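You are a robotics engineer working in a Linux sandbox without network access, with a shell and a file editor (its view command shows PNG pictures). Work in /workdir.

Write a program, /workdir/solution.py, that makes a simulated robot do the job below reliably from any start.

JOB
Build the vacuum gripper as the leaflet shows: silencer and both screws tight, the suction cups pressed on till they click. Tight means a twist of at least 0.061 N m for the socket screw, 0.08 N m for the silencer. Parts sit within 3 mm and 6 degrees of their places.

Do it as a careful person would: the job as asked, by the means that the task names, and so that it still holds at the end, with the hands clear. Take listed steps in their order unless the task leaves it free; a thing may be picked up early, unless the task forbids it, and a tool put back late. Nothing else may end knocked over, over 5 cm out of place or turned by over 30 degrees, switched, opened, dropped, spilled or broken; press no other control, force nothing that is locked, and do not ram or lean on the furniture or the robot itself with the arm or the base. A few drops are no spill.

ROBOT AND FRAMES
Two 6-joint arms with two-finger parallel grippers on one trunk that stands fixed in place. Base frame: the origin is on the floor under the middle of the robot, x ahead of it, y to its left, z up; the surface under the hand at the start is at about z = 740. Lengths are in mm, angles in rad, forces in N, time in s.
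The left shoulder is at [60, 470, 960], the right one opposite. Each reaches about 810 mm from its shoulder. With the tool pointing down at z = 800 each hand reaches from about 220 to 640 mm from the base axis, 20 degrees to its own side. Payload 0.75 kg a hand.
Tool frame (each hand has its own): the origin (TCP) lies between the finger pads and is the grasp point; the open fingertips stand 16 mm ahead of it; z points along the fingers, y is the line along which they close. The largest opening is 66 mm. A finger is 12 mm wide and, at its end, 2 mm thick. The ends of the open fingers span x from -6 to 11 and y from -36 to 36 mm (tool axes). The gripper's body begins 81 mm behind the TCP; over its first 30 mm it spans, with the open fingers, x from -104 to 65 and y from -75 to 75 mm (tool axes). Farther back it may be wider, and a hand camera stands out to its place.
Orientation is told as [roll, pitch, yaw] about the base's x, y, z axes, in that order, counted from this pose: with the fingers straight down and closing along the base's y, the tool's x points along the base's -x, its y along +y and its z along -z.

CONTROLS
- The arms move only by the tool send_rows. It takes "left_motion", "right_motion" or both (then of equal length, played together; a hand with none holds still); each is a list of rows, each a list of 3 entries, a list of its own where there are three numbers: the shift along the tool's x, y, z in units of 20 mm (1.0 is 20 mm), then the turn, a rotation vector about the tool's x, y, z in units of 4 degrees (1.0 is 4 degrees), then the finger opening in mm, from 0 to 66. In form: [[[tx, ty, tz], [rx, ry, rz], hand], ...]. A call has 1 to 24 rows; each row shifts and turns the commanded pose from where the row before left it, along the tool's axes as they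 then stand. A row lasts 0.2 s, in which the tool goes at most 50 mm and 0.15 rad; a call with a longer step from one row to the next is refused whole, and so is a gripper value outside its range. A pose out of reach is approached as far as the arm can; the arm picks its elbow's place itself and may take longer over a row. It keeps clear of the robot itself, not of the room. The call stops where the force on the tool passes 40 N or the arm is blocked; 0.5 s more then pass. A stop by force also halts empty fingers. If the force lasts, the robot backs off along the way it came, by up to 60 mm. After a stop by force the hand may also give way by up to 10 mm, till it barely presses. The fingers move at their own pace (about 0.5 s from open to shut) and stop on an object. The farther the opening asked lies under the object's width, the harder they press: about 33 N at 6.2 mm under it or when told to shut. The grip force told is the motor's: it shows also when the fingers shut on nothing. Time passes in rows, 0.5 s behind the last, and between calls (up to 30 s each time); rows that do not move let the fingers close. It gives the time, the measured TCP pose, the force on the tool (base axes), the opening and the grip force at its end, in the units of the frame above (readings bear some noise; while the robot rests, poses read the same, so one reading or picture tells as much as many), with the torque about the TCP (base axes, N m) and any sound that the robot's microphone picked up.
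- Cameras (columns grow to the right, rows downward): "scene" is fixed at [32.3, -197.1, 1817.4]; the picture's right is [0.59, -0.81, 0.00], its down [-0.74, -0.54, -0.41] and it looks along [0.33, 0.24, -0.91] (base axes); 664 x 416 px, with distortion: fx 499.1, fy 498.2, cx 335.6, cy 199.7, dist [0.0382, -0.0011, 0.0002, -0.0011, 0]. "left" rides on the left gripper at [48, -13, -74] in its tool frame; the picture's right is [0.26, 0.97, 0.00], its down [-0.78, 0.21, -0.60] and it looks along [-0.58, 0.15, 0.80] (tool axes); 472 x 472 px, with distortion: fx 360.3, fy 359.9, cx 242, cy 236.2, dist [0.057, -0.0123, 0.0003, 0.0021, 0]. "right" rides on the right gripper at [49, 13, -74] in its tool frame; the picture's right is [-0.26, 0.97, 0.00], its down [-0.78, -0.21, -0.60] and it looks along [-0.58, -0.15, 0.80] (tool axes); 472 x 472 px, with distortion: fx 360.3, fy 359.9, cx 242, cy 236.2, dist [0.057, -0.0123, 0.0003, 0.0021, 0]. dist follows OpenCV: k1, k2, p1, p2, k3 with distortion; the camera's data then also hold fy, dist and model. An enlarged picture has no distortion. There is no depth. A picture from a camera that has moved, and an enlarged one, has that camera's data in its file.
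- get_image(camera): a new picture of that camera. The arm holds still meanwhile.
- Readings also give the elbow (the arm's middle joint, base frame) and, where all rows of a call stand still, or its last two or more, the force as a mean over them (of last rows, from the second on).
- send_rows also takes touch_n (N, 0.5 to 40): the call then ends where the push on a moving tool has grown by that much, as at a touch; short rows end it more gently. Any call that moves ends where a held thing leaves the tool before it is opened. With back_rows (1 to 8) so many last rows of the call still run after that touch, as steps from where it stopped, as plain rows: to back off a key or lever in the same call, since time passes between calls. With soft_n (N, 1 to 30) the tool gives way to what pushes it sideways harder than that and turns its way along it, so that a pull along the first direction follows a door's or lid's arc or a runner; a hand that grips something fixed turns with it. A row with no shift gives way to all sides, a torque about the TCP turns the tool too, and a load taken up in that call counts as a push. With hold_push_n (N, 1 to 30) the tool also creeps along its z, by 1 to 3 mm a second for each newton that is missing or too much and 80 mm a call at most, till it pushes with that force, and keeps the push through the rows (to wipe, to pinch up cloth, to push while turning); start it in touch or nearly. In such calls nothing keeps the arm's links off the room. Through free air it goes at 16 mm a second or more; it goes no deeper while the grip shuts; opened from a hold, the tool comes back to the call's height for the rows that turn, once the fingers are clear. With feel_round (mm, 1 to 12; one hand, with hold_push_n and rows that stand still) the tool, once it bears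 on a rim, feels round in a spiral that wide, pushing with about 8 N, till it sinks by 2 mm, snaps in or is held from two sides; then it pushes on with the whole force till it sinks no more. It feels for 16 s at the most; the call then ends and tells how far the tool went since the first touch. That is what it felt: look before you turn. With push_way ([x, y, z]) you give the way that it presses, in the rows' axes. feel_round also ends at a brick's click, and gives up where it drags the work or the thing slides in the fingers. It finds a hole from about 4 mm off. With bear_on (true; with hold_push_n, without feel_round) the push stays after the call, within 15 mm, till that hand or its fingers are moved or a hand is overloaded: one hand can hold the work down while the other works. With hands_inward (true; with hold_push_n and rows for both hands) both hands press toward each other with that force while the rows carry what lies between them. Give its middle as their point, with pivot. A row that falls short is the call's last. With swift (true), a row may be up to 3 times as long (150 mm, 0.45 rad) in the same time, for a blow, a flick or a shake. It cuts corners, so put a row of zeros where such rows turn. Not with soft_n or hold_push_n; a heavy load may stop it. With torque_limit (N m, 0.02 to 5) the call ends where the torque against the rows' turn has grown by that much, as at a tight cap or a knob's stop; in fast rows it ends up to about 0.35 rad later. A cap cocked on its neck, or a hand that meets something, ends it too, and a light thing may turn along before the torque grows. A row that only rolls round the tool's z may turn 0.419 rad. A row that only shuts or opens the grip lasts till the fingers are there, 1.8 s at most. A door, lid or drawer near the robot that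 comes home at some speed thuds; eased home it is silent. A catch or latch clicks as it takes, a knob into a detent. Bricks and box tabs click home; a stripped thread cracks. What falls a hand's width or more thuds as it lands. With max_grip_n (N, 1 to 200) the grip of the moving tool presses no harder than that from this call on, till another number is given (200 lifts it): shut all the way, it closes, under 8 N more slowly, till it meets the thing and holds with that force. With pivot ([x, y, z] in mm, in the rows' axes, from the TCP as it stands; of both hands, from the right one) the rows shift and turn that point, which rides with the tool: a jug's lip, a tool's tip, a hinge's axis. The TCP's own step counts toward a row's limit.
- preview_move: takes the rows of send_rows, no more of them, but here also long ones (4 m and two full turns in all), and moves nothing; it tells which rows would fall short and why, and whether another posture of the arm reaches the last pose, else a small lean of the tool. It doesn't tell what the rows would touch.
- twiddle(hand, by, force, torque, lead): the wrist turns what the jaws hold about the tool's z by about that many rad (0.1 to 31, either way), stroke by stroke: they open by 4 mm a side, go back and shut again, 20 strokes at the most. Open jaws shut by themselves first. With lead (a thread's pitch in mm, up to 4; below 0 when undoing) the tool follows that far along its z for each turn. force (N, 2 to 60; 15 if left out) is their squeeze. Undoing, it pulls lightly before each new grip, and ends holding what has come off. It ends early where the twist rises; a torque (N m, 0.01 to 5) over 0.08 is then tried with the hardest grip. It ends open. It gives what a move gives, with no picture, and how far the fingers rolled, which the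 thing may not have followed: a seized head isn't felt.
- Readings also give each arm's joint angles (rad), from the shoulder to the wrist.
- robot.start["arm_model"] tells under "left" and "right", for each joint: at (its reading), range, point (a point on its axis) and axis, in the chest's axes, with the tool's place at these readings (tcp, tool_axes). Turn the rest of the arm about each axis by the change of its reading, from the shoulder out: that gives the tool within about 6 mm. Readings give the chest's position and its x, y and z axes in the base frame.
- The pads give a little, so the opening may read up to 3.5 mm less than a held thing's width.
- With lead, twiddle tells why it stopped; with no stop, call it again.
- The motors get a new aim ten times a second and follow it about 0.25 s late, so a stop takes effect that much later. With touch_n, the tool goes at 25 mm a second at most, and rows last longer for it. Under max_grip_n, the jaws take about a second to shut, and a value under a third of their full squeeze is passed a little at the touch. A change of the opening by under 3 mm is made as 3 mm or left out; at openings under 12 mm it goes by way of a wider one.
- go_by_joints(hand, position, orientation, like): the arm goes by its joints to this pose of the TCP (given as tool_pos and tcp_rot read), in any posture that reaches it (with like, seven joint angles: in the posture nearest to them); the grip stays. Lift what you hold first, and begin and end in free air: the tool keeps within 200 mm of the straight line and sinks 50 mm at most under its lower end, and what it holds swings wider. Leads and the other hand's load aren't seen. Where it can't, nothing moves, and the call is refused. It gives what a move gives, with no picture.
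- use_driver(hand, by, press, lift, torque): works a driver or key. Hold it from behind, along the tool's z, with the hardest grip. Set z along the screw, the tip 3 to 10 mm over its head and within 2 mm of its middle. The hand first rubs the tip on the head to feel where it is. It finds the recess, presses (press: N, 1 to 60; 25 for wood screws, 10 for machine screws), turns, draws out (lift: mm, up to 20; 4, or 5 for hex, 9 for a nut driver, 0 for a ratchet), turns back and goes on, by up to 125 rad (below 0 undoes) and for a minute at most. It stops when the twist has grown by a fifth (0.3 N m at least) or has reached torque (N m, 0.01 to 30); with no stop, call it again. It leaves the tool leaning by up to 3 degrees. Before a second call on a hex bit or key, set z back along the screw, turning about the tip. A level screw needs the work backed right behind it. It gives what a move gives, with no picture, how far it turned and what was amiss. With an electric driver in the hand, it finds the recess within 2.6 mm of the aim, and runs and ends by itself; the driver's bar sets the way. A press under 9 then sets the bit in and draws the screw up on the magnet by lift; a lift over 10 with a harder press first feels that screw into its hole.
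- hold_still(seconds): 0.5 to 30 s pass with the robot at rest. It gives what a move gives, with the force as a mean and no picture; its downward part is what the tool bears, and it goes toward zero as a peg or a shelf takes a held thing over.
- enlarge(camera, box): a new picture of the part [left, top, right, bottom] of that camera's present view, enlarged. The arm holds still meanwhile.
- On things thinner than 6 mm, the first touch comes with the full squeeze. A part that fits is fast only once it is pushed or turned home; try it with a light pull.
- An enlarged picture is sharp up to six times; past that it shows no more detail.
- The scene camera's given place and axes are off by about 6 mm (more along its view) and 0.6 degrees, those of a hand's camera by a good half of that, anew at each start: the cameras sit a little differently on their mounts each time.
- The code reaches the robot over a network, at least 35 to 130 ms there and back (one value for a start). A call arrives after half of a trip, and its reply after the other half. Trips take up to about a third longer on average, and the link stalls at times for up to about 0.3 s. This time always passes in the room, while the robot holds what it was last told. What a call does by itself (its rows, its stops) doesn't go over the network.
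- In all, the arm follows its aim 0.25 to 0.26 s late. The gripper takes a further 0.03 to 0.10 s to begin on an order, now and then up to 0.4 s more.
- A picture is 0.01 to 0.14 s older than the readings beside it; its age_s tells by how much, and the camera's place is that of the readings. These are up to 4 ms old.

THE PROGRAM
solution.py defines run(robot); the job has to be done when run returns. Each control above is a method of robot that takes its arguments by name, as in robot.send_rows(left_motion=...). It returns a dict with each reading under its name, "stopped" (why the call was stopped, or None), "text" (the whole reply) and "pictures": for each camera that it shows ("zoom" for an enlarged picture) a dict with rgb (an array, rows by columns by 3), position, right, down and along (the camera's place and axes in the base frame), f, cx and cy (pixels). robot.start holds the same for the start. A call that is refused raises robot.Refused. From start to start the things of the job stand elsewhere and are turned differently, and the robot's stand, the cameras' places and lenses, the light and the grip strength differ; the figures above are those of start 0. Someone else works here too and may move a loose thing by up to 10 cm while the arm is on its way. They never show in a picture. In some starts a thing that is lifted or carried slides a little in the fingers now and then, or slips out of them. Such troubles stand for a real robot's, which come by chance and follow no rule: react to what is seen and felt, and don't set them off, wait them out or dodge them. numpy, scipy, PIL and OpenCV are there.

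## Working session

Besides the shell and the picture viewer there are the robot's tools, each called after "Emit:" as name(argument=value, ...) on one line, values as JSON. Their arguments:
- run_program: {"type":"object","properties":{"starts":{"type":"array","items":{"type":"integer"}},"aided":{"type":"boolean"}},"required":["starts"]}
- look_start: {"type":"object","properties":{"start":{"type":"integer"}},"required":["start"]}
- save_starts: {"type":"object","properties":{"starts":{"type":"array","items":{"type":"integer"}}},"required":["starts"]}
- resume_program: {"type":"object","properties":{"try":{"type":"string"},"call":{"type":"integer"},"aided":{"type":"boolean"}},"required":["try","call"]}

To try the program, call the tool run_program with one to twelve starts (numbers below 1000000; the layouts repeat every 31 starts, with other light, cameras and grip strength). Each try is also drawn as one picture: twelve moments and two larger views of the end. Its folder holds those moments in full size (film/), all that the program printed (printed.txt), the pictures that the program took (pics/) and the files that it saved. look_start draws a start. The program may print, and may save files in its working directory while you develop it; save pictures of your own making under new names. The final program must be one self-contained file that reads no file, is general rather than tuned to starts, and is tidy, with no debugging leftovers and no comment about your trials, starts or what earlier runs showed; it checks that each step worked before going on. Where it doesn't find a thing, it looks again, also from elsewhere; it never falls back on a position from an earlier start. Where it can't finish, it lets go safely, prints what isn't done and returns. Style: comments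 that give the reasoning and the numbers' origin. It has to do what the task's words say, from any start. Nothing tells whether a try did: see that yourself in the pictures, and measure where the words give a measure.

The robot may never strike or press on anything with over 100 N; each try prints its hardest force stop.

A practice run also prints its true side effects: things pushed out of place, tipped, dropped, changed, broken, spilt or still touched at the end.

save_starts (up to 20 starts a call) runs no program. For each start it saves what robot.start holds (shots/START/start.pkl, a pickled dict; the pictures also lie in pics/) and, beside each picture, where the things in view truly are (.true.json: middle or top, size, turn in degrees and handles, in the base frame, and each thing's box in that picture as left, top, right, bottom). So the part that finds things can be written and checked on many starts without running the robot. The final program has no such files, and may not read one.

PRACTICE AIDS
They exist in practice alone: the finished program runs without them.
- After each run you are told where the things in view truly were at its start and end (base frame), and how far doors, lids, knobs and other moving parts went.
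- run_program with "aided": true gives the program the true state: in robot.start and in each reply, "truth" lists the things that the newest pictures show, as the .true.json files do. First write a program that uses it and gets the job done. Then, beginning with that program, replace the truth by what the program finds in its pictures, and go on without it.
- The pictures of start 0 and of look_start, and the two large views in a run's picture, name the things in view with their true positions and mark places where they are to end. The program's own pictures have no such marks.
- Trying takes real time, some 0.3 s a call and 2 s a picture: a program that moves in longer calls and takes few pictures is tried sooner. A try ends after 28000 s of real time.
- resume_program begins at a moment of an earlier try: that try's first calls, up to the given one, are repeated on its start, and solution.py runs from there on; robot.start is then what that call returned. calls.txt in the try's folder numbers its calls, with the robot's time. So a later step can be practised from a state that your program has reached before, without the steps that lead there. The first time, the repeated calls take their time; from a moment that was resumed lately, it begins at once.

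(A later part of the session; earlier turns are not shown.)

```bash
cd /workdir; cat src/30_vision.py src/40_parts.py
```

```text
# ---------------------------------------------------------------------------------------------
# Pictures, and fitting known shapes to their edges
# ---------------------------------------------------------------------------------------------

TIP = 16.0          # the fingertips stand this far ahead of the TCP
TIP_X = (-1.7, 8.3)  # a fingertip's edge; its middle lies beside the tool's axis
FLARE = 0.376       # a finger widens by this much to each side for each mm from its tip
SPLAY = 0.105       # and its inner face falls back by this much


def finger_corners(opening, side):
    """The corners of a hull around one finger, in the tool's axes."""
    corners = []
    for z, spread, inner, outer in ((TIP, 0, 0, 1), (-42, 22, 5, 24), (-53, 27, 5, 25),
                                    (-60, 25, 5, 25), (-74, 17, 6, 25)):
        corners += [(x, side * (opening / 2 + y), z)
                    for x in (TIP_X[0] - spread, TIP_X[1] + spread) for y in (inner, outer)]
    return np.array(corners)


class View:
    """An undistorted picture from a hand, with the readings that place its camera."""

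    def __init__(self, picture, arm):
        self.arm, self.reading, self.opening = arm, arm.reading, arm.opening
        self.raw = picture["rgb"]
        self.f, self.centre = picture["f"], np.array([picture["cx"], picture["cy"]])
        self.size = np.array(self.raw.shape[1::-1])
        fingers = [self.pixels(apply(inverse(arm.mount), finger_corners(self.opening, side)))
                   for side in (1, -1)]
        self.fingers = self.filled(fingers)
        trace_view(self)  #DEV

    @property
    def tool(self):
        return forward(self.arm.hand, self.reading + self.arm.offsets)

    @property
    def camera(self):
        return self.tool @ self.arm.mount

    def colours(self, blur=0.8):
        """The red, green and blue planes without the camera's colour cast."""
        rgb = cv2.GaussianBlur(self.raw.astype(np.float32), (0, 0), blur)
        return np.moveaxis(rgb * self.arm.white_balance, 2, 0)

    def masks(self):
        """Which pixels have the colour of which material. Ratios of the planes ignore the shade."""
        red, green, blue = self.colours() + 1
        r, b = np.log(red / green), np.log(blue / green)
        masks = {"mat": (abs(r + 0.27) < 0.1) & (abs(b + 0.17) < 0.1),
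                 "wood": (abs(r - 0.09) < 0.1) & (abs(b + 0.38) < 0.15),
                 "white": (abs(r + 0.04) < 0.1) & (abs(b + 0.11) < 0.09) & (green > 55),
                 "grey": (abs(r + 0.06) < 0.1) & (abs(b) < 0.1),
                 "brass": (abs(r - 0.17) < 0.28) & (b < -0.62),
                 "orange": (r > 0.55) & (r + b < -0.05),
                 "red": (r > 0.5) & (r + b > 0.1),
                 "blue": (r < -0.2) & (b > 0.15)}
        lit = (red + green > 45) & ~self.fingers
        return {name: mask & lit for name, mask in masks.items()}

    def pixels(self, in_camera):
        return self.centre + self.f * in_camera[..., :2] / np.maximum(in_camera[..., 2:], 1.0)

    def project(self, points):
        return self.pixels(apply(inverse(self.camera), points))

    def on_level(self, pixels, z):
        """Where the rays through these pixels meet the height z."""
        camera = self.camera
        slopes = (np.asarray(pixels, float) - self.centre) / self.f
        rays = np.concatenate([slopes, np.ones_like(slopes[..., :1])], -1) @ camera[:3, :3].T
        return camera[:3, 3] + rays * (z - camera[2, 3]) / np.minimum(rays[..., 2:], -1e-3)

    def filled(self, hulls):
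        """A mask of the convex hulls of some sets of pixels."""
        mask = np.zeros(self.raw.shape[:2], np.uint8)
        for pixels in hulls:
            hull = cv2.convexHull(np.round(np.clip(pixels, -4000, 4000) * 8).astype(np.int32))
            cv2.fillConvexPoly(mask, hull, 1, shift=3)
        return mask > 0

    def at(self, plane, pixels):
        column, row = np.moveaxis(np.clip(np.round(pixels), 0, self.size - 1).astype(int), -1, 0)
        return plane[row, column]

    def shows(self, pixels, hidden=None):
        inside = ((pixels > 2) & (pixels < self.size - 3)).all(-1)
        return inside & ~self.at(self.fingers if hidden is None else hidden, pixels)


def grown(mask, by):
    size = 2 * int(round(by)) + 1
    disc = cv2.getStructuringElement(cv2.MORPH_ELLIPSE, (size, size))
    return cv2.dilate(mask.astype(np.uint8), disc) > 0


# An outline is an array of samples along a thing's edges. Each holds a point, the edge's direction
# there, and the direction in which the thing's colour ends.

def straight_edge(a, b, outward, count):
    a, b = np.array(a, float), np.array(b, float)
    return np.array([[a + (b - a) * (i + 0.5) / count, unit(b - a), outward] for i in range(count)])


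def round_edge(middle, radius, count, hole=False):
    angles = np.arange(count) * 2 * np.pi / count
    out = np.c_[np.cos(angles), np.sin(angles), np.zeros(count)]
    return np.stack([np.array(middle) + radius * out, np.cross(UP, out), -out if hole else out], 1)


def outline_in(view, outline, to_camera):
    """An outline's pixels, and its outward normals in the picture."""
    points = outline[:, 0]
    pixels, along, outward = (view.pixels(apply(to_camera, points + 0.1 * step))
                              for step in (0, outline[:, 1], outline[:, 2]))
    normals = unit((along - pixels)[:, ::-1] * [1, -1])
    return pixels, normals * np.sign((normals * (outward - pixels)).sum(1, keepdims=True))


def contrast(inner, outer):
    """A real plane is brighter on a thing than beside it; a complex one is merely different."""
    return abs(inner - outer) if np.iscomplexobj(inner) else inner - outer


def steepest_fall(plane, pixels, normals, reach):
    """For each pixel, where within reach along its normal the plane falls most, and how steeply."""
    steps = np.arange(-reach - 1, reach + 1.01, 0.5)
    spots = pixels[:, None] + steps[:, None] * normals[:, None]
    values = ndimage.map_coordinates(plane, [spots[..., 1], spots[..., 0]], order=1, mode="nearest")
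    fall = contrast(values[:, :-2], values[:, 2:])
    best = np.clip(fall.argmax(1), 1, fall.shape[1] - 2)
    before, peak, after = (fall[np.arange(len(fall)), best + i] for i in (-1, 0, 1))
    # A parabola through the three samples at the peak places the edge between samples.
    offset = steps[best + 1] + 0.25 * (before - after) / np.minimum(before - 2 * peak + after, -1e-6)
    is_peak = (peak >= before) & (peak >= after)
    return pixels + np.where(is_peak, offset, 0)[:, None] * normals, peak * is_peak


class Fit:
    """The parameters that best lay a thing's outlines on the edges in one or more pictures.

    sights(x) lists for each picture (view, plane, hidden, the thing's pose in the camera's axes).
    outline(pose) gives the edges seen at that pose. spread says how far from 0 each parameter is
    likely to be. The edges are sought within each of the reaches (mm at the thing) in turn.
    """

    def __init__(self, sights, outline, spread, reaches, start=None, faintest=3.0):
        spread = np.array(spread, float)
        self.x = np.zeros(len(spread)) if start is None else np.array(start, float)
        for reach in reaches:
            found, expected = [], 0
            for view, plane, hidden, pose in sights(self.x):
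                edges = outline(pose)
                pixels, normals = outline_in(view, edges, pose)
                in_pixels = max(reach * view.f / length(apply(pose, edges[:, 0].mean(0))), 1.5)
                spots, fall = steepest_fall(plane, pixels, normals, round(2 * in_pixels) / 2)
                shown = view.shows(pixels, hidden)
                good = shown & view.shows(spots, hidden) & (fall > faintest)
                found.append((edges[good, 0], spots[good], normals[good] / (in_pixels / 3)))
                expected += shown.sum()
            weights = 1.0
            for _ in range(4):
                misses = self.misses(sights, found, self.x)
                weights = 1 / (1 + misses**2)  # edges of other things soon count for nothing
                slopes = np.array([self.misses(sights, found, self.x + step) - misses
                                   for step in np.diag(spread) * 1e-4]).T * 1e4
                normal = slopes.T * weights @ slopes + np.eye(len(spread))
                self.x -= spread * np.linalg.solve(normal, slopes.T * weights @ misses + self.x / spread)
        self.count = int((weights > 0.4).sum())
        self.share = self.count / max(expected, 1)
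        self.covariance = np.linalg.inv(normal) * np.outer(spread, spread)
        trace_fit(self, sights, outline)  #DEV

    @staticmethod
    def misses(sights, found, x):
        return np.concatenate([((view.pixels(apply(pose, points)) - spots) * normals).sum(1)
                               for (view, _, _, pose), (points, spots, normals)
                               in zip(sights(x), found)])


def best_shift(view, plane, hidden, outline, to_camera, reach, axes=((1, 0, 0), (0, 1, 0))):
    """Shift a pose along two axes to where the outline meets the most contrast."""
    _, normals = outline_in(view, outline, to_camera)
    points = apply(to_camera, outline[:, 0])
    steps = np.linspace(-reach, reach, 25)
    shifts = np.stack(np.meshgrid(steps, steps), -1).reshape(-1, 2) @ np.array(axes)
    pixels = view.pixels(points + shifts[:, None])
    gap = max((steps[1] - steps[0]) * view.f / points[:, 2].mean(), 1.5) * normals
    inner, outer = pixels - gap, pixels + gap
    # No single edge may count for much, however strong it is.
    votes = np.clip(contrast(view.at(plane, inner), view.at(plane, outer)), -22, 22)
    score = (votes * (view.shows(inner, hidden) & view.shows(outer, hidden))).sum(1)
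    return shifted(to_camera, shifts[score.argmax()])


def fingertips_in_camera(views):
    """Where the point between the fingertips lies in the camera's axes.

    The views must be whole pictures with open fingers. In the brightest of them, pixel by pixel,
    only the fingers are still dark.
    """
    view = views[0]
    plane = -np.clip(np.max([v.colours().mean(0) for v in views], 0), 45, 130)
    edges = []
    for side in (1, -1):
        y = view.opening / 2 - 0.1

        def flank(x, y, x_slope, y_slope, outward):
            ends = [(x + x_slope * d, side * (y + y_slope * d), TIP - d) for d in (2, 24)]
            return straight_edge(*ends, outward, 14)

        edges += [straight_edge((TIP_X[0] + 1, side * y, TIP), (TIP_X[1] - 1, side * y, TIP), UP, 8),
                  flank(TIP_X[0], y, -FLARE, SPLAY, (-1, 0, 0)),
                  flank(TIP_X[1], y + 0.9, 0.21, 0.3, (1, 0, 1))]
    edges = np.concatenate(edges)
    nothing = np.zeros_like(view.fingers)
    start = best_shift(view, plane, nothing, edges, inverse(view.arm.given_mount), 10)
    fit = Fit(lambda x: [(view, plane, nothing, shifted(start, x))], lambda _: edges,
              [4, 4, 4], (3, 2, 1, 0.5))
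    return apply(shifted(start, fit.x), (0, 0, TIP)) if fit.share > 0.6 else None


# ---------------------------------------------------------------------------------------------
# The things on the bench. Each has its origin in the middle of its underside, and z up; for a
# part that is the end that goes in first.
# ---------------------------------------------------------------------------------------------


def box(x, y, half_x, half_y, bottom, top):
    """A solid: its middle, its half sizes, and the radius that is added to it in plan."""
    return x, y, (bottom + top) / 2, half_x, half_y, (top - bottom) / 2, 0.0


def cylinder(x, y, radius, bottom, top):
    return *box(x, y, 0, 0, bottom, top)[:6], radius


class Kind:
    """A kind of thing: its colour, and the solids that the hands must keep clear of."""

    def __init__(self, name, colour, solids):
        self.name, self.colour, self.solids = name, colour, np.array(solids, float)
        self.height = (self.solids[:, 2] + self.solids[:, 5]).max()

    def hulls(self):
        """Sets of points whose convex hulls make up the thing."""
        corners = np.array(list(itertools.product((1, -1), repeat=3)))
        return [(solid[:3] + corners[:, None] * solid[3:6]
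                 + round_edge((0, 0, 0), solid[6], 12)[:, 0]).reshape(-1, 3) for solid in self.solids]


class Turned(Kind):
    """A kind of round part.

    profile lists (height, radius) of what has the part's colour; rests, the tilts in degrees at
    which it can lie; mix, the shares of red, green and blue in which it outshines its background.
    """

    def __init__(self, name, colour, solids, profile, rests, mix=None, ceiling=255):
        super().__init__(name, colour, solids)
        self.profile, self.rests = np.array(profile, float), np.radians(rests)
        self.mix, self.ceiling = np.array(mix, np.float32), ceiling
        self.rings = np.array([round_edge((0, 0, z), r, 16)[:, 0] for z, r in self.profile])

    def hulls(self):
        return np.concatenate([self.rings[:-1], self.rings[1:]], 1)

    def resting(self, tilt, yaw, middle, floor):
        """The part's pose on a level floor, with its middle above the given one."""
        turn = about_z(yaw) @ about_y(tilt)
        place = middle[:2] - turn[:2, 2] * self.height / 2
        return frame(turn, (*place, floor - min(0, *self.profile @ (np.cos(tilt), -np.sin(tilt)))))

    def plane(self, view):
        return np.minimum(np.tensordot(self.mix, view.colours(), 1), self.ceiling)

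    def radius_at(self, z):
        return np.interp(z, *self.profile.T, left=-1, right=-1)

    def outline(self, in_camera):
        """The silhouette: those rims and flanks that the camera's rays only graze."""
        eye = np.linalg.inv(in_camera)[:3, 3]
        closed = np.r_[self.profile[:1] * (1, 0), self.profile, self.profile[-1:] * (1, 0)]
        sides = unit(np.diff(closed, axis=0))
        edges = []
        for (z, r), (rise, widening) in zip(self.profile, sides[:-1] + sides[1:]):
            rim = round_edge((0, 0, z), r, int(5 * r) + 12)
            rim[:, 2] = rim[:, 2] * rise - UP * widening
            edges.append(rim)
        for (z0, r0), (z1, r1) in zip(self.profile, self.profile[1:]):
            grazing = (r0 - (r1 - r0) / max(z1 - z0, 1e-6) * (z0 - eye[2])) / max(length(eye[:2]), 1e-6)
            if z1 - z0 > 2 and abs(grazing) < 1:
                for side in (1, -1):
                    out = about_z(bearing(eye) + side * np.arccos(grazing))[:, 0]
                    edges.append(straight_edge(out * r0 + UP * z0, out * r1 + UP * z1, out,
                                               int((z1 - z0) * length(unit(eye)[:2])) + 1))
        edges = np.concatenate(edges)
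        steps = np.linspace(-1, 1, 60)
        on_rays = edges[:, :1] + unit(edges[:, :1] - eye) * (45 * steps * abs(steps))[:, None]
        depth = self.radius_at(on_rays[..., 2]) - np.linalg.norm(on_rays[..., :2], axis=2)
        return edges[depth.max(1) < 0.03]


class Steel(Turned):
    """A shiny part has no colour of its own; it only differs from its background."""

    def plane(self, view):
        red, green, blue = view.colours()
        return 0.6 * green + 1j * (2 * red - green - blue)


class Plate(Kind):
    """A kind of flat thing, known by the edges of its top."""

    def __init__(self, name, colour, solids, edges, plane):
        super().__init__(name, colour, solids)
        self.edges, self.plane = edges, plane

    def outline(self, _):
        return self.edges


def keeper_edges(z=8):
    """The keeper is H-shaped: two crossbars, joined by a spine along x."""
    edges = []
    for s in (1, -1):
        edges += [straight_edge((s * 65, -47, z), (s * 65, 47, z), (s, 0, 0), 30),
                  straight_edge((-39, s * 15, z), (39, s * 15, z), (0, s, 0), 26),
                  round_edge((s * 24, 0, z), 2.9, 14, hole=True)]
        for t in (1, -1):
            edges += [straight_edge((s * 39, t * 47, z), (s * 65, t * 47, z), (0, t, 0), 9),
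                      straight_edge((s * 39, t * 15, z), (s * 39, t * 47, z), (-s, 0, 0), 10),
                      round_edge((s * 52, t * 34, z), 6.75, 24, hole=True)]
    return np.concatenate(edges)


STEM = Turned("stem", "brass", [cylinder(0, 0, 6.25, 0, 52), cylinder(0, 0, 9.5, 16, 18.6)],
              [(0, 4.8), (1, 5.85), (16, 5.85), (16.01, 9.5), (18.6, 9.5), (18.61, 6.25),
               (42.7, 6.25), (44, 5), (44.01, 3.5), (50.7, 3.5), (52, 2.3)],
              rests=(0, 98), mix=(0.5, 0, -1), ceiling=5)
CUP = Turned("suction cup", "red", [cylinder(0, 0, 8.5, 0, 10), cylinder(0, 0, 15.5, 10, 28)],
             [(0, 8.5), (9, 8.5), (12.5, 14.45), (13.6, 14.45), (17, 10), (19.5, 14.45),
              (20.6, 14.45), (23.5, 10), (28, 16)], rests=(0, 87, 180), mix=(1, -1, 0))
SILENCER = Turned("silencer", "white", [cylinder(0, 0, 4, 0, 6), cylinder(0, 0, 9.7, 6, 41)],
                  [(12.4, 9.5), (39, 9.5), (41, 7.5)], rests=(0, 90, 180), mix=(1, -0.7, 0))
SCREW = Steel("screw", "grey", [cylinder(0, 0, 2.5, 0, 33), cylinder(0, 0, 4.25, 33, 38)],
              [(0, 2), (0.5, 2.45), (33, 2.45), (33.01, 4.25), (38, 4.25)],
              rests=(87, 180))
KEEPER = Plate("keeper", "grey",
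               [box(0, 0, 39, 15, 0, 8), box(52, 0, 13, 47, 0, 8), box(-52, 0, 13, 47, 0, 8)],
               keeper_edges(), lambda view: view.colours()[0])
KEEPER_REST = Kind("keeper rest", None, [box(0, 0, 57, 22, 0, 12)])
# The plate, the flange that it stands on, the ejector and its hose fitting.
BODY = Plate("body", "blue", [box(0, 0, *BODY_HALF, -27, 0), cylinder(0, 0, 48, -62, -27),
                              box(100, 0, 28, 14, -32, -10), box(90, -23, 6, 10, -27, -15)],
             BODY_EDGES, blueness)
BOARDS = [Kind("peg board", "wood", [box(0, 0, 60, 60, 0, 8)]),
          Kind("stem board", "wood", [box(0, 0, 100, 30, 0, 22)]),
          Kind("silencer block", "wood", [box(0, 0, 22, 22, 0, 14)])]
SCREW_BLOCK = Kind("screw block", "grey", [box(0, 0, 65, 30, 0, 30)])
HOLDERS = BOARDS + [KEEPER_REST, SCREW_BLOCK]
SCREWS_IN_BLOCK = [frame(place=(x, 0, 4)) for x in (-45, -12)]
DRIVER_IN_BLOCK = frame(place=(39, 0, 4))
DRIVER = Kind("hex driver", "orange", [cylinder(0, 0, 3, 26, 58), cylinder(0, 0, 17, 58, 126)])
# The leaflet's origin is in the middle of its lower edge, z runs up the sheet, x goes behind it.
LEAFLET = Kind("leaflet", "white", [box(20, 0, 20, 212, 0, 300)])
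LEAFLET_LEAN = np.radians(27)


class Thing:
    def __init__(self, kind, pose):
        self.kind, self.pose = kind, pose

    @property
    def middle(self):
        return apply(self.pose, UP * self.kind.height / 2)

    @property
    def points(self):
        return apply(self.pose, np.concatenate(self.kind.hulls())[::5])

    def silhouette(self, view):
        to_camera = inverse(view.camera) @ self.pose
        hulls = [apply(to_camera, hull) for hull in self.kind.hulls()]
        return view.filled([view.pixels(hull) for hull in hulls if hull[:, 2].max() > 20])

    def outline(self, in_camera, covers):
        """The edges that a camera sees past some other things."""
        edges = self.kind.outline(in_camera)
        points, eye = apply(self.pose, edges[:, 0]), apply(self.pose, inverse(in_camera)[:3, 3])
        steps = np.arange(1, 130, 3.0)
        rays = points[:, None] + unit(eye - points)[:, None] * steps[:, None]
        doubt = np.minimum(0.15 * steps - 0.5, 2)  # what only touches the thing hides nothing
        seen = np.ones(len(edges), bool)
        for cover in covers:
            if cover.distances(rays[::5, ::5]).min(initial=99) < 25:
                seen &= (cover.distances(rays) > doubt).all(1)
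        return edges[seen]

    def distances(self, points):
        """How far each point lies outside the thing."""
        solids = self.kind.solids
        beyond = abs(apply(inverse(self.pose), points)[..., None, :] - solids[:, :3]) - solids[:, 3:6]
        x, y, z = np.moveaxis(beyond, -1, 0)
        return outside(outside(x, y) - solids[:, 6], z).min(-1)


def outside(a, b):
    """The distance from a corner, given how far a point lies beyond each of its two faces."""
    return np.hypot(np.maximum(a, 0), np.maximum(b, 0)) + np.minimum(np.maximum(a, b), 0)


def fit_part(kind, views, placed, spread, reaches, covers=()):
    """The fit of a part that lies still while it is pictured, and its pose, which is placed(x).

    covers are things that may stand in front of it.
    """
    part = Thing(kind, placed(np.zeros(len(spread))))
    seen = [(view, kind.plane(view), grown(view.fingers, 3), inverse(view.camera)) for view in views]

    def sights(x):
        pose = placed(x)
        return [(view, plane, hidden, to_camera @ pose) for view, plane, hidden, to_camera in seen]

    fit = Fit(sights, lambda pose: part.outline(pose, covers), spread, reaches)
    return fit, placed(fit.x)


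def fit_resting(part, views, reaches, spread=(5, 5, 0.1), covers=()):
    """Correct the place and yaw of a part that rests on something level, and return the fit."""
    start, middle = shifted(part.pose, -part.middle), part.middle
    has_yaw = part.kind is KEEPER or abs(part.pose[2, 2]) < 0.9
    fit, part.pose = fit_part(part.kind, views, lambda x: frame(about_z(x[3]), middle + x[:3]) @ start,
                              (*spread, 0.2 if has_yaw else 1e-6), reaches, covers)
    return fit
```

```bash
cd /workdir; cat src/75_tighten.py src/80_job.py; cat dev/thold2.py; cat dev/x_full.py; cat dev/off.py
```

```text
# ---------------------------------------------------------------------------------------------
# Tightening with the fingers, as the leaflet shows no tool
# ---------------------------------------------------------------------------------------------


class Thread:
    """A threaded part: how far it screws in and by how many turns, its head's width, how high
    above its foot the fingertips go, and the twist in N m that it is to bear."""

    def __init__(self, depth, turns, width, tips, twist):
        self.depth, self.turns, self.width, self.tips, self.twist = depth, turns, width, tips, twist


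THREADS = {SILENCER: Thread(3.0, 3, 19, 32, 0.08), SCREW: Thread(4.8, 6, 8.5, 33, 0.061)}


class Turning:
    """A way for a hand to turn a part, in strokes from -half to +half, clockwise from above.

    An upright hand only rolls. One that has to lean in order to reach would climb off the head that
    way, so the whole arm swings it round the part's axis.
    """

    def __init__(self, arm, part, lean, half):
        self.arm, self.thread, self.lean, self.half = arm, THREADS[part.kind], lean, half
        self.rolls = lean < 0.07
        self.opening = self.thread.width + 7
        self.spot = apply(part.pose, UP * (self.thread.tips - self.thread.depth))
        self.angle = 0.0

    def pose(self, angle):
        """The tool's pose, with the lower corners of its fingertips level with the spot."""
        heading = bearing(self.spot - shoulder(self.arm.hand))
        if self.rolls:
            turn, x = tool_turn(heading, self.lean) @ about_z(angle), 0.5
        else:
            turn, x = tool_turn(heading - angle, self.lean), min(PAD_X + 8 * self.lean, TIP_X[1] - 2)
        return frame(turn, self.spot + UP * (TIP_X[1] - x) * np.sin(self.lean) - turn @ (x, 0, TIP))

    def cost(self, things):
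        """Fewer strokes and less lean are better."""
        poses = [self.pose(angle) for angle in np.linspace(-self.half, self.half, 7)]
        cost = max(posture_cost(self.arm.hand, pose) for pose in poses)
        if np.isfinite(cost):
            cost += max(crowding(gaps(self.arm, pose, hand_points(self.opening), things)) for pose in poses)
        return cost + 8 * self.lean + 3 / self.half

    def take_hold(self, angle):
        """Let go, turn back to that angle and grip; tell whether the part is between the fingers."""
        arm, tool = self.arm, self.pose(angle)
        arm.set_grip(self.opening)
        if self.rolls:
            arm.roll(turn_vector(arm.pose[:3, :3].T @ tool[:3, :3])[2])
        else:
            arm.press(hover(arm, tool, 0.9), 1.5)
        for _ in range(3):
            miss = apply(arm.pose, UP * TIP) - apply(tool, UP * TIP)
            if length(miss[:2]) < 2.4 and abs(miss[2]) < 0.2 * self.thread.width:
                break
            arm.press(hover(arm, tool, 0.9), 1.5)
            if self.rolls:
                arm.relax()
        arm.set_grip(0)
        self.angle = angle
        log('  took', apply(inverse(tool), apply(arm.pose, UP * TIP)) - UP * TIP, arm.opening)  #DEV
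        return self.holds

    @property
    def holds(self):
        return 0.6 * self.thread.width < self.arm.opening < self.thread.width + 3

    def turn(self, by):
        """Turn on with the fingers shut, and return the twist at the end."""
        if self.rolls:
            self.arm.roll(by)
        else:
            angles = self.angle + np.linspace(0, by, int(by / 0.13) + 2)[1:]
            self.arm.follow([backward(self.arm.hand, self.pose(angle)) for angle in angles], force=2.0)
        self.angle += by
        return self.arm.twist / np.cos(self.lean)

    def stroke(self, steps, is_loose):
        """Take a new hold and turn by these angles: the twist after each, or None if the hold failed."""
        with contextlib.suppress(Stopped):
            if self.take_hold(-sum(steps) / 2):
                if is_loose:
                    self.arm.press(self.arm.pose, 3)  # or the wandering hand might lift it out
                twists = np.array([self.turn(step) for step in steps])
                if is_loose:
                    self.arm.relax()
                if self.holds:
                    return twists
        self.arm.set_grip(self.opening)
        self.arm.line(raised(self.arm.pose, 8))
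        return None


def tighten(arms, bench, part):
    """Turn a part stroke by stroke until the fingers slip on it with more than the asked twist."""
    things = [thing for thing in bench.besides(part) if thing.kind is not KEEPER or part.kind is SILENCER]
    ways = [Turning(arm, part, lean, half) for arm in arms for lean in np.arange(0, 0.75, 0.02)
            for half in ((1.2, 0.6) if lean < 0.07 else (0.65, 0.45))]
    cost, turning = min(((way.cost(things), way) for way in ways), key=first)
    if np.isinf(cost):
        raise Trouble(f"the {part.kind.name} is out of reach")
    arm, thread = turning.arm, turning.thread
    log('tighten', arm.hand, 'lean %.2f half %.2f cost %.1f' % (turning.lean, turning.half, cost))  #DEV
    park(arm.other, bench)
    arm.grip = turning.opening
    travel(arm, bench, backed(turning.pose(0), 35))
    turning.spot += seeming_shift(bench, arm.look())
    arm.line(raised(turning.pose(0), 8))

    turns, proof, missed = 0.0, 0.0, 0
    while proof < 1:
        # The twist on a slipping head waxes and wanes every eighth of a turn, so once the part
        # ought to be home, each stroke spans that in small steps.
        is_test = turns > thread.turns
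        steps = [0.1] * 9 if is_test else [2 * turning.half]
        twists = turning.stroke(steps, is_loose=turning.rolls and turns < 0.7)
        missed = missed + 1 if twists is None else 0
        if missed > 3 and turns == 0:
            bench.fitted.remove(part)
            raise Trouble(f"the {part.kind.name} is not in its hole")
        if missed > 3 or turns > thread.turns + 3:
            raise Trouble(f"the {part.kind.name} does not get tight")
        if twists is not None:
            turns += sum(steps) / (2 * np.pi)
            # A reading is off by about 0.02 N m, so the three highest are taken together. Two
            # strokes well over the asked twist will do, or eight that are just over it.
            share = is_test * np.sort(twists)[-3:].mean() / thread.twist
            proof += 1 / 2 if share > 1.4 else 1 / 8 if share > 1 else 0
        trace_stroke(turning, part, turns, twists, 0)  #DEV
    arm.set_grip(turning.opening)
    arm.line(backed(arm.pose, 35))
    part.pose = raised(part.pose, -thread.depth)


# ---------------------------------------------------------------------------------------------
# The job
# ---------------------------------------------------------------------------------------------

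PATIENCE = 12  # steps without progress; moving parts out of corners and turning them over takes some


class Job:
    def __init__(self, robot):
        self.arms = left, right = [Arm(robot, hand) for hand in SIDE]
        left.other, right.other = right, left
        self.bench = None
        self.tight = []
        self.surveys = 0
        self.unsure = False  # whether things may have moved since the last look around

    def get_bearings(self):
        views = []
        self.arms[1].swing([parked("right")], rest=0)
        for arm in self.arms:
            own = survey(arm)
            arm.swing([parked(arm.hand)], rest=0)
            balance_on_table(arm, own)
            views += own
        self.bench = Bench(toward_ejector(calibrate(self.arms, views), views))
        self.bench.map_out(views)
        self.unsure = any(self.bench.missing(kind) for kind in SEATINGS)

    def look_around(self):
        """Map the bench anew, each time from other places."""
        self.surveys += 1
        views = []
        for arm in self.arms:
            park(arm, self.bench)
        for arm in self.arms:
            arm.grip = OPEN
            views += survey(arm, aside=0.15 * np.sin(2 * self.surveys))
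            for pose in calibration_poses(arm, self.bench.body.pose):
                arm.swing([pose])
                views.append(arm.look())
            arm.swing([parked(arm.hand)], rest=0)
        self.bench.map_out(views)
        self.unsure = False

    def step(self):
        """Do the next thing in the leaflet's order; tell whether there was one."""
        if self.bench is None:
            self.get_bearings()
            return True
        bench = self.bench
        for kind in SEATINGS:
            if seats := bench.free_seats(kind):
                if self.unsure or not bench.loose(kind):
                    self.look_around()
                move = next_move(self.arms, bench, seats)
                carry(bench, move, move.goal in seats)
                return True
            for part in bench.fitted:
                if part.kind is kind and kind in THREADS and part not in self.tight:
                    tighten(self.arms, bench, part)
                    self.tight.append(part)
                    return True
        return False

    def left_to_do(self):
        fitted = self.bench.fitted if self.bench else []
        steps = [f"tighten a {part.kind.name}" for part in fitted
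                 if part.kind in THREADS and part not in self.tight]
        for kind, seating in SEATINGS.items():
            lacking = len(seating.mouths) - sum(part.kind is kind for part in fitted)
            steps += [f"fit a {kind.name}", f"tighten a {kind.name}"][:1 + (kind in THREADS)] * lacking
        return steps

    def work(self):
        """Take step after step, for as long as one in several gets the job further."""
        in_vain, fewest = 0, len(self.left_to_do())
        while in_vain < PATIENCE:
            try:
                trace_step(self)  #DEV
                if not self.step():
                    return
            except Moved as trouble:
                print(f"Looking again: {trouble}.")
                log('TROUBLE', trouble)  #DEV
                self.unsure = any(self.bench.missing(kind) for kind in SEATINGS)
            except Trouble as trouble:
                print(f"Trying anew: {trouble}.")
                log('TROUBLE', trouble)  #DEV
                self.unsure = True
                for arm in self.arms:
                    persist(back_off, arm)
            left = len(self.left_to_do())
            in_vain, fewest = (0, left) if left < fewest else (in_vain + 1, fewest)


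def persist(action, *arguments):
    """Repeat a move that gets stopped on its way, a few times at most."""
    for _ in range(3):
        with contextlib.suppress(Trouble):
            action(*arguments)
            return


def back_off(arm):
    """Open a hand that is down among the things, and draw it out."""
    arm.held = None
    if arm.grip == 0:
        arm.set_grip(min(arm.opening + 8, OPEN))
    if arm.pose[2, 3] < TABLE + 160:
        arm.line(backed(arm.pose))


def run(robot):
    job = Job(robot)
    job.work()
    for arm in job.arms if job.bench else []:
        persist(park, arm, job.bench)
    steps = job.left_to_do()
    print(f"Not done: {', '.join(steps)}." if steps else "The vacuum gripper is built.")
# replays check_hold on logged views and compares with the truth: thold2.py runs...
exec(open('/workdir/dev/off.py').read())
import re
K={k.name:k for k in SEATINGS}; trace_fit=lambda *a:None
R={}
def trace_hold(arm,view,fit,hold): R['r']+=[(fit.count,fit.share,Thing(arm.held.kind,view.tool@hold))]
for run in sys.argv[1:]:
  for d in sorted(glob.glob('/workdir/runs/'+run)):
    run=os.path.basename(d); rows=[]
    for n in sorted({int(m[1]) for l in open(d+'/log.txt') if (m:=re.match(r'\[\d+ \d+s v(\d+)\] hold',l))}):
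        v=loadview(run,n); a=v.arm; I=vinfo(run,n); name,pose=I['held']
        a.reply={a.hand+'_grip_width':v.opening}; a.held=Thing(K[name],pose); m0=apply(v.tool,a.held.middle); R['r']=[]
        T=[np.array(t['centre']) for t in I['truth'] if t['name']==TN.get(name,name)]
        if not T: continue
        t=min(T,key=lambda t:length(t-m0)); check_hold(a,v)
        if length(t-m0)<45: rows.append((n,name,a.hand,m0-t,apply(v.tool,a.held.middle)-t,R['r'],t,v))
    for n,name,h,e0,e1,r,t,v in rows:
        off=np.median([x[3] for x in rows if x[2]==h],0)
        if length(e0-off)>3.5 or length(e1-off)>3.5 or (len(r)>1 and name!='screw' and '-v' in sys.argv):
            print(run[1:3],run[9:],n,name[:5],'w%.1f'%v.opening,'before',(e0-off).round(0),'after',(e1-off).round(0),' | '.join('%d %.2f L%.2f e%.0f'%(c,s,likeness(p,[v]),length(p.middle-t-off)) for c,s,p in r))
_run = run
def run(robot):
    robot = spy(robot)
    try:
        if 'STATE' in globals():
            job = restore(robot); DEV['first'] = 1
            for a in job.arms: a.reply = robot.robot.start
            job.work()
        else: _run(robot)
    except Exception:
        import traceback; log(traceback.format_exc()); print('CRASH')
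    log('END')
# offline helpers: exec the sources with hooks, load saved views
import sys,glob,os,types
_src=''.join(open(f).read() for f in sorted(glob.glob('/workdir/src/*.py')))+open('/workdir/dev/hooks.py').read()
open('/workdir/tmp/all.py','w').write(_src)
exec(compile(_src,'/workdir/tmp/all.py','exec'))
DEV['save']=False
def loadview(run,n,arm=None):
    d=pickle.load(open(glob.glob('/workdir/runs/%s/v%03d.pkl'%(run,n))[0],'rb'))
    a=Arm.__new__(Arm) if arm is None else arm
    if arm is None: a.hand=d['hand'];a.offsets=d['offsets'];a.mount=d['mount'];a.given_mount=d['given'];a.white_balance=d['wb']
    v=View.__new__(View); v.arm=a; v.reading=d['reading']; v.opening=d['opening']; v.raw=d['raw']; v.f=d['f']; v.centre=d['centre']
    v.size=np.array(v.raw.shape[1::-1]); v.n=n
    v.fingers=v.filled([v.pixels(apply(inverse(a.mount),finger_corners(v.opening,s))) for s in (1,-1)])
    return v
def show(ims,cols,scale=1,name='m'):
    ims=[(getattr(i,'im',None) if getattr(i,'im',None) is not None else i.raw[:,:,::-1]) if isinstance(i,View) else i for i in ims]
    ims=[cv2.resize(np.ascontiguousarray(i),None,fx=scale,fy=scale,interpolation=cv2.INTER_CUBIC if scale>1 else cv2.INTER_AREA) for i in ims]
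    H=max(i.shape[0] for i in ims);W=max(i.shape[1] for i in ims);n=(len(ims)+cols-1)//cols
    m=np.zeros((H*n,W*cols,3),np.uint8)
    for k,i in enumerate(ims): m[k//cols*H:k//cols*H+i.shape[0],k%cols*W:k%cols*W+i.shape[1]]=i if i.ndim==3 else i[...,None]
    cv2.imwrite('/workdir/tmp/%s.png'%name,m)
def loadck(path):
    class R: start={'pictures':{}}; Refused=Exception
    s=spy(R()); return restore(s,open(glob.glob('/workdir/runs/'+path)[0],'rb').read())
def loadrun(run):
    c=loadck(run+'/ck_cal*'); T,ns=pickle.load(open(glob.glob('/workdir/runs/%s/truth.pkl'%run)[0],'rb'))
    A={a.hand:a for a in c.arms}; V={}
    for f in sorted(glob.glob('/workdir/runs/%s/v*.pkl'%run)):
        n=int(f[-7:-4]); V[n]=loadview(run,n,A[pickle.load(open(f,'rb'))['hand']])
    return c,T,ns,V
def firstck(run):
    fs=glob.glob('/workdir/runs/%s/ck_j_*.pkl'%run); return min(fs,key=lambda f:int(f.split('_')[-1][:-4]))[len('/workdir/runs/'):]
def jobviews(run,ck=None,ns=range(1,27)):
    job=loadck(run+'/ck_j_%d.pkl'%ck if ck else firstck(run)); A={a.hand:a for a in job.arms}
    return job,[loadview(run,n,A[pickle.load(open(glob.glob('/workdir/runs/%s/v%03d.pkl'%(run,n))[0],'rb'))['hand']]) for n in ns]
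def vinfo(run,n): return pickle.load(open(glob.glob('/workdir/runs/%s/v%03d.pkl'%(run,n))[0],'rb'))
```

```bash
cd /workdir; cat src/45_bench.py; cat dev/hooks.py
```

```text
# ---------------------------------------------------------------------------------------------
# What lies where
# ---------------------------------------------------------------------------------------------


class Seating:
    """How a kind of part goes on the body.

    mouths are where its foot first meets the seats, in the body's axes. It is let go at one depth
    below that and then lies at another; forces are the pushes to try in turn where it sticks.
    """

    def __init__(self, mouths, release, lies, forces):
        self.mouths, self.release, self.lies, self.forces = np.array(mouths), release, lies, forces


SEATINGS = {  # in the leaflet's order
    SILENCER: Seating([PORT], 3.5, 3.5, [3, 6]),
    STEM: Seating(STEM_HOLES, 16, 16, [3, 8, 14]),
    KEEPER: Seating([36 * UP], 33, 33, [3, 8]),  # over the stems' tips, down on the bosses
    SCREW: Seating(SCREW_HOLES + 8 * UP, 22, 28, [2, 5]),
    CUP: Seating(STEM_HOLES + 36 * UP, 8, 8, [3, 10, 17, 23, 28]),
}
CELL = 2.0  # the plan of the bench has cells of this size
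PLAN = np.stack(np.meshgrid(np.arange(150, 860, CELL), np.arange(-700, 700, CELL), indexing="ij"), -1)


def plan_of(views, colour, z):
    """For each cell, from -1 to 1, how well the pictures agree on that colour at that height."""
    points = np.dstack([PLAN, np.full(PLAN.shape[:2], z)]).astype(np.float32)
    votes, weights = np.zeros(PLAN.shape[:2]), np.full(PLAN.shape[:2], 1e-3)
    for view in views:
        in_camera = apply(inverse(view.camera), points)
        pixels = view.pixels(in_camera).astype(np.float32)
        # Something tall in front tells nothing of what lies behind it, and near pictures count more.
        telling = ~(view.fingers | view.masks["blue"] | view.masks["orange"])
        vote = cv2.remap(np.float32(telling * (2 * view.masks[colour] - 1)), pixels, None, cv2.INTER_NEAREST)
        weight = abs(vote) * (in_camera[..., 2] > 50) * (300**2 / (in_camera**2).sum(-1)) ** 2
        votes, weights = votes + vote * weight, weights + weight
    return np.float32(votes / weights)


def footprint(solids, yaw, grow=0.0):
    """A mask, in cells of the plan, of some boxes turned by yaw."""
    half = int((np.linalg.norm(abs(solids[:, :2]) + solids[:, 3:5], axis=1).max() + 16) / CELL)
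    cells = CELL * np.moveaxis(np.mgrid[-half:half + 1, -half:half + 1], 0, -1) @ about_z(yaw)[:2, :2]
    beyond = (abs(cells[..., None, :] - solids[:, :2]) - solids[:, 3:5]).max(-1).min(-1)
    return np.float32(np.clip(0.5 + (grow - beyond) / CELL, 0, 1))


def find_shape(solids, within, around, yaws, z):
    """Where one plan best fills a shape while another surrounds it: a score up to 1, and the pose."""
    def best_at(yaw):
        shape = footprint(solids, yaw)
        rim = footprint(solids, yaw, 10) - shape
        score = (cv2.filter2D(within, -1, shape / shape.sum(), borderType=cv2.BORDER_CONSTANT)
                 + cv2.filter2D(around, -1, rim / rim.sum(), borderType=cv2.BORDER_CONSTANT)) / 2
        return score.max(), yaw, score.argmax()

    rough = max(map(best_at, yaws))[1]
    score, yaw, cell = max(map(best_at, rough + (yaws[1] - yaws[0]) * np.linspace(-0.6, 0.6, 9)))
    return score, frame(about_z(yaw), (*PLAN.reshape(-1, 2)[cell], z))


def likeness(part, views):
    """How well a part's silhouette covers a patch of its colour, from 0 to 1.

    Bare ground in its place counts against it; any other colour may be something in front of it.
    """
    hits = total = 0.0
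    for view in views:
        shape, colour = part.silhouette(view), view.masks[part.kind.colour]
        if (shape & ~view.fingers).any():
            ground = view.masks["mat"] | view.masks["wood"]
            beside = grown(shape, np.sqrt(shape.sum()) / 5) & ~shape
            hit, bare, stray = (mask.sum() / shape.sum() for mask in
                                (shape & colour, shape & ground, beside & colour))
            hits, total = hits + hit, total + hit + bare + stray + 0.2 * (1 - hit - bare)
    return hits / max(total, 1e-6)


def is_gone(thing, views):
    """Whether bare mat now shows where a round part was."""
    if isinstance(thing.kind, Turned):
        for view in views:
            if view.shows(view.project(thing.middle)):
                shape = thing.silhouette(view)
                if (shape & view.masks["mat"]).sum() > 0.6 * shape.sum() > 60:
                    return True
    return False


class Bench:
    def __init__(self, body):
        self.body = Thing(BODY, body)
        self.fitted = []    # the parts on the body
        self.others = []    # loose parts, their holders and the leaflet
        self.mat = None     # the plan of where the bare mat was seen
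        self.border = None  # a polygon just inside the mat's edge
        self.emptied = []   # the holes of the screw block that have no screw, the latest one last
        self.waiting = []   # a screw that stands in the body only until it is taken up anew
        self.doubted = []   # places where a close look did not show the part that was expected

    @property
    def things(self):
        return [self.body] + self.fitted + self.others

    def besides(self, part):
        """Everything but the part at that place."""
        return [thing for thing in self.things
                if thing.kind is not part.kind or length(thing.middle - part.middle) > 5]

    def loose(self, kind):
        return [thing for thing in self.others if thing.kind is kind]

    def missing(self, kind):
        return len(SEATINGS[kind].mouths) - sum(thing.kind is kind for thing in self.things)

    def free_seats(self, kind):
        """The parts of that kind that the body still lacks, as they are to lie."""
        seating = SEATINGS[kind]
        seats = [Thing(kind, self.body.pose @ frame(place=mouth - seating.lies * UP))
                 for mouth in seating.mouths]
        taken = [part.middle for part in self.fitted if part.kind is kind]
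        return [seat for seat in seats if all(length(seat.middle - place) > 20 for place in taken)]

    def hole_in_block(self, part):
        return [i for block in self.loose(SCREW_BLOCK) for i, hole in enumerate(SCREWS_IN_BLOCK)
                if length((block.pose @ hole - part.pose)[:3, 3]) < 15]

    def forget(self, part):
        self.others.remove(part)
        self.waiting = [thing for thing in self.waiting if thing is not part]
        self.emptied += self.hole_in_block(part)

    def put_down(self, part):
        self.others.append(part)
        self.waiting += [part] * bool(self.body.distances(part.pose[:3, 3]) < 0)
        self.emptied = [hole for hole in self.emptied if hole not in self.hole_in_block(part)]

    def floor_at(self, place, level):
        """The height of whatever a part at this place could stand on, from some level up."""
        heights = np.arange(level + 0.25, level + 32, 0.5)
        column = np.c_[np.tile(place[:2], (len(heights), 1)), heights]
        holders = [thing for thing in self.things if thing.kind in HOLDERS + [KEEPER]]
        inside = np.any([thing.distances(column) < 0 for thing in holders] + [heights < 0], 0)
        return heights[inside].max(initial=level - 0.25) + 0.25

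    def map_out(self, views):
        """Find everything but the fitted parts afresh, in pictures that cover the bench."""
        self.others, self.mat = list(self.waiting), plan_of(views, "mat", TABLE)
        bare = cv2.erode(np.uint8(self.mat > 0.5), np.ones((15, 15), np.uint8)) > 0
        self.border = cv2.convexHull(np.float32(PLAN[bare]))

        # The leaflet's lower edge is a long strip of paper, with the mat in front and at its ends.
        paper = plan_of(views, "white", TABLE)
        paper[PLAN[..., 0] < self.body.pose[0, 3]] = -1
        score, pose = find_shape(np.array([box(12, 0, 12, 210, 0, 0)]), paper, self.mat,
                                 np.linspace(-0.45, 0.45, 19), TABLE)
        log('leaflet', score)  #DEV
        if score > 0.15:
            self.others.append(Thing(LEAFLET, pose @ frame(about_y(LEAFLET_LEAN))))

        for kind in BOARDS:
            self.find_flat(kind, views, [TABLE])
        if block := self.find_flat(SCREW_BLOCK, views, [TABLE]):
            # The driver's handle tells which end of the block is which.
            ends = [block.pose @ frame(about_z(yaw)) for yaw in (0, np.pi)]
            block.pose = max(ends, key=lambda end: likeness(Thing(DRIVER, end @ DRIVER_IN_BLOCK), views))
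            self.others.append(Thing(DRIVER, block.pose @ DRIVER_IN_BLOCK))
            self.others += [Thing(SCREW, block.pose @ hole) for i, hole in enumerate(SCREWS_IN_BLOCK)
                            if i not in self.emptied]
        if self.missing(KEEPER):
            keeper = self.find_flat(KEEPER, views, [TABLE + KEEPER_REST.height, TABLE])
            if keeper and keeper.pose[2, 3] > TABLE:
                self.others.append(Thing(KEEPER_REST, raised(keeper.pose, -KEEPER_REST.height)))
        self.take_stock(views)
        if block and self.emptied and self.missing(SCREW) > 0:
            # A screw that lies nowhere may have slid back into its hole; a close look will tell.
            self.put_down(Thing(SCREW, block.pose @ SCREWS_IN_BLOCK[self.emptied[-1]]))

    def find_flat(self, kind, views, floors):
        """Find a flat-topped thing by its plan, among those cells that nothing else has taken."""
        level = np.dstack([PLAN, np.full(PLAN.shape[:2], TABLE + 4)])
        taken = np.any([thing.distances(level) < 0 for thing in self.things], 0)
        finds = []
        for floor in floors:
            plan = plan_of(views, kind.colour, floor + kind.height)
            plan[taken] = -1
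            finds.append(find_shape(kind.solids, plan, -plan, np.arange(0, np.pi, np.pi / 24), floor))
        score, pose = max(finds, key=first)
        log(kind.name, score)  #DEV
        if score < 0.55:
            return None
        self.others.append(Thing(kind, pose))
        return self.others[-1]

    def take_stock(self, views):
        """Forget round parts that are gone and find new ones; tell whether anything has changed."""
        before = list(self.others)
        self.others = [thing for thing in before if not is_gone(thing, views)]
        for kind in (CUP, STEM, SILENCER, SCREW):
            finds = []
            for _, view, pixel in self.patches(kind, views) if self.missing(kind) > 0 else []:
                sure = [part for score, part in finds if score > 0.8]
                if len(sure) >= self.missing(kind):
                    break
                if not any(view.at(grown(part.silhouette(view), 3), pixel) for part in sure):
                    over_body = self.body.distances(view.on_level(pixel, BODY_TOP + 10)) < 13
                    finds.append(max((self.recognise(kind, views, view, pixel, level)
                                      for level in (TABLE, BODY_TOP)[:1 + over_body]), key=first))
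                    log('  candidate', kind.name, finds[-1][1].middle, finds[-1][1].pose[2, 2], finds[-1][0])  #DEV
            for score, part in sorted(finds, key=lambda find: -find[0]):
                is_apart = all(thing.distances(part.middle) > 3 for thing in self.things
                               if thing.kind not in HOLDERS)
                if score > 0.6 and is_apart and self.missing(kind) > 0:
                    self.others.append(part)
        return self.others != before

    def patches(self, kind, views):
        """The middles of patches of a part's colour and size that no known thing accounts for."""
        found = []
        side_area = 2 * (2 * kind.solids[:, 5] * kind.solids[:, 6]).sum()
        for view in views:
            mask = view.masks[kind.colour].copy()
            for thing in self.things:
                if thing.kind is kind or thing.kind in (LEAFLET, KEEPER, SCREW_BLOCK, DRIVER):
                    mask &= ~grown(thing.silhouette(view), 4)
            mask = cv2.morphologyEx(np.uint8(mask), cv2.MORPH_OPEN, np.ones((3, 3), np.uint8))
            _, _, stats, middles = cv2.connectedComponentsWithStats(mask)
            for size, pixel in zip(stats[1:, cv2.CC_STAT_AREA], middles[1:]):
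                place = view.on_level(pixel, TABLE + 15)
                distance = length(place - view.camera[:3, 3])
                on_mat = cv2.pointPolygonTest(self.border, (place[0], place[1]), True) > -35
                if on_mat and distance < 600 and 0.2 < size * (distance / view.f) ** 2 / side_area < 2.5:
                    found.append((distance, view, pixel))
        return sorted(found, key=first)

    def recognise(self, kind, views, view, pixel, level):
        """Try each way in which a part can rest at a pixel of one view: the best score and part."""
        place = view.on_level(pixel, level + 15)
        views = [other for other in views if other.shows(other.project(place))]
        views = sorted(views, key=lambda other: length(other.camera[:3, 3] - place))[:4] or [view]
        finds = []
        for tilt in kind.rests:
            parts = []
            for yaw in np.arange(0, 2 * np.pi, np.pi / 8) if np.sin(tilt) > 0.5 else [0]:
                part = Thing(kind, kind.resting(tilt, yaw, place, level))
                for _ in range(2):
                    middle = view.on_level(pixel, part.middle[2])
                    part.pose = kind.resting(tilt, yaw, middle, self.floor_at(middle, level))
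                parts.append(part)
            for part in sorted(parts, key=lambda part: -likeness(part, [view]))[:3]:
                fit = fit_resting(part, views, (8, 5, 3, 1.5))
                finds.append((likeness(part, views) * min(0.6 + fit.share, 1), part))
        return max(finds, key=first)


import pickle, time, base64, sys, io
np.set_printoptions(precision=2, suppress=True, linewidth=170)
DEV = dict(n=0, calls=0, t=0, save=True, log=None)
def log(*a):
    if DEV['log'] is None: DEV['log'] = open('log.txt', 'w') if DEV['save'] else sys.stdout
    print('[%d %.0fs v%d]' % (DEV['calls'], DEV['t'], DEV['n']), *a, file=DEV['log'], flush=True)
def trace_view(v):
    DEV['n'] += 1; v.n = DEV['n']
    if DEV['save']:
        pickle.dump(dict(raw=v.raw, f=v.f, centre=v.centre, reading=v.reading, opening=v.opening, hand=v.arm.hand, offsets=v.arm.offsets, mount=v.arm.mount, given=v.arm.given_mount, wb=v.arm.white_balance, truth=DEV['spy'].truth, held=v.arm.held and (v.arm.held.kind.name, v.arm.held.pose)), open('v%03d.pkl' % v.n, 'wb'))
def trace_fit(fit, sights, outline):
    for view, plane, hidden, pose in sights(fit.x):
        im = getattr(view, 'im', None)
        if im is None:
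            im = view.im = view.raw[:, :, ::-1].copy()
        px, _ = outline_in(view, outline(pose), pose); ok = view.shows(px, hidden)
        for p, o in zip(px, ok):
            if o: cv2.circle(im, (int(p[0]*8), int(p[1]*8)), 6, (255, 0, 255), -1, cv2.LINE_AA, 3)
        cv2.imwrite(('' if DEV['save'] else '/workdir/tmp/') + 'o%03d.jpg' % view.n, im, [1, 95])
def trace_send(a):
    if DEV['save']:
        with open('sends.pkl', 'ab') as f: pickle.dump((DEV['calls'], a.hand, backward(a.hand, a.aim), a.reading, a.way, a.read('contact_force'), a.read('ft_torque'), a.opening), f)
def trace_calibration(c):
    m = c.misses(c.x)[24:]
    log('calib body', c.body[:2, 3], 'yaw %.2f' % np.degrees(c.x[2]), 'n', len(c.sightings), 'rms %.2f' % np.sqrt((m**2).mean()), 'tips', m[6*len(c.sightings):])
    for a in c.arms: log('   ', a.hand, np.degrees(a.offsets), a.mount[:3, 3] - a.given_mount[:3, 3])
class Spy:
    def __init__(s, robot): s.robot = robot; s.start = robot.start; s.Refused = robot.Refused; s.truth = robot.start.get('truth'); s.verbose = False
    def __getattr__(s, name):
        f = getattr(s.robot, name)
        def g(**kw):
            DEV['calls'] += 1
            if DEV['t'] and DEV['t'] - DEV.setdefault('t0', DEV['t']) > DEV.get('cap', 1900): raise RuntimeError('time cap')
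            r = f(**kw); DEV['t'] = r.get('time', DEV['t'])
            if r.get('truth'):
                s.truth = r['truth']; DEV['T'] = DEV.get('T', []) + [t for t in s.truth if not any(u['centre'] == t['centre'] for u in DEV.get('T', []))]
            if 'time' in r:
                h = kw.get('hand') or ('left' if 'left_motion' in kw else 'right')
                extra = {k: v for k, v in r.items() if not k.startswith(('left_', 'right_', 'chest')) and k not in ('text', 'time', 'truth', 'pictures') and 'joints allow' not in k and v}
                opts = {k: v for k, v in kw.items() if 'motion' not in k}
                if s.verbose or extra or name != 'send_rows':
                    log('  >', name[:7], h[0], len(kw.get(h + '_motion', [])), opts or '', r[h + '_tool_pos'], 'F', r[h + '_contact_force'], 'Tz', r[h + '_ft_torque'][2], 'w', r[h + '_grip_width'], r[h + '_gripper_force'], extra or '')
            return r
        return g
    def true(s, name, near=None):
        L = [t for t in s.truth or [] if t['name'] == name]
        if near is not None: L.sort(key=lambda t: length(np.array(t['centre'])[:2] - near[:2]))
        return L
class _P(pickle.Pickler):
    def persistent_id(s, o): return 'robot' if isinstance(o, Spy) else o.name if isinstance(o, Kind) else None
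    def reducer_override(s, o):
        if isinstance(o, type) and globals().get(o.__name__) is o and o.__module__ == __name__: return getattr, (DEV['spy'], 'cls_' + o.__name__)
        return NotImplemented
def checkpoint(obj, name):
    b = io.BytesIO(); _P(b).dump((obj, DEV['calls'], DEV['n'], {h: {k: v for k, v in p.items()} for h, p in DEV['spy'].start['pictures'].items() if h != 'scene'}))
    import zlib; open('ck_%s_%d.pkl' % (name, DEV['calls']), 'wb').write(zlib.compress(b.getvalue())); log('checkpoint', name)
def spy(robot):
    s = DEV['spy'] = Spy(robot)
    for k, v in list(globals().items()):
        if isinstance(v, type): s.__dict__['cls_' + k] = v
    s.start = dict(s.start)
    s.start['pictures'] = {h: dict(p, rgb=np.zeros_like(p['rgb']) if h != 'scene' else p['rgb']) for h, p in s.start['pictures'].items()}
    return s
def restore(s, data=None):
    import zlib
    u = pickle.Unpickler(io.BytesIO(zlib.decompress(data or base64.b64decode(STATE)))); u.persistent_load = lambda n: s if n == 'robot' else next(k for k in list(globals().values()) + BOARDS if isinstance(k, Kind) and k.name == n)
    obj, DEV['calls'], DEV['n'], s.start['pictures'] = u.load()
    return obj
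def trace_move(m, cost, seats):
    h = m.arm.hand; tl = lambda T: '%.0f/%.0f' % (np.degrees(np.arccos(-T[2, 2])), stretch(h, T))
    log('MOVE', m.part.kind.name, h, m.part.middle.round(), '->', m.goal.middle.round(), '' if m.goal in seats else 'RELAY', 'w', m.grasp.width, 'cost %.1f' % cost, 'pick', tl(m.pick), backward(h, m.pick)[3:].round(1), 'put', tl(m.put), backward(h, m.put)[3:].round(1))
TN = {'stem': 'brass stem', 'screw': 'socket screw'}
def true_of(kind, near):
    L = DEV['spy'].true(TN.get(kind.name, kind.name), near)
    return L and '%s t%s y%s' % (np.array(L[0]['centre']), L[0]['tilt'], L[0]['yaw'])
def trace_hold(arm, view, fit, hold):
    m = Thing(arm.held.kind, view.tool @ hold).middle; d = hold @ inverse(arm.held.pose)
    log('hold', (hold - arm.held.pose)[:3, 3].round(1), '%.0fdeg' % np.degrees(turn_vector(d[:3, :3])[1]), fit.count, '%.2f' % fit.share, m.round(1), true_of(arm.held.kind, m))
def trace_hover(arm, mouth):
    spot = arm.held.pose[:3, 3] if arm.held else UP * TIP
    log('hover', apply(arm.pose, spot) - apply(mouth, spot))
def trace_stroke(t, part, turned, twists, idle):
    arm = t.arm; see = DEV['spy'].truth and (twists is None or len(twists) > 1 or DEV.get('see'))
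    if see: arm.look(apply(arm.pose, (3, 0, 14)), 15)
    log('  stroke %.1f' % turned, twists if twists is None else twists - (idle or 0), 'idle %.3f' % (idle or 0), 'w', arm.opening, (apply(arm.pose, UP * TIP) - apply(t.pose(t.angle), UP * TIP)).round(1), true_of(part.kind, part.middle) if see else '')
def trace_step(job):
    if job.bench is None: return
    if not DEV.get('first'): DEV['first'] = 1; pickle.dump((DEV.get('T'), list(range(1, DEV['n'] + 1))), open('truth.pkl', 'wb'))
    checkpoint(job, 'j')
```

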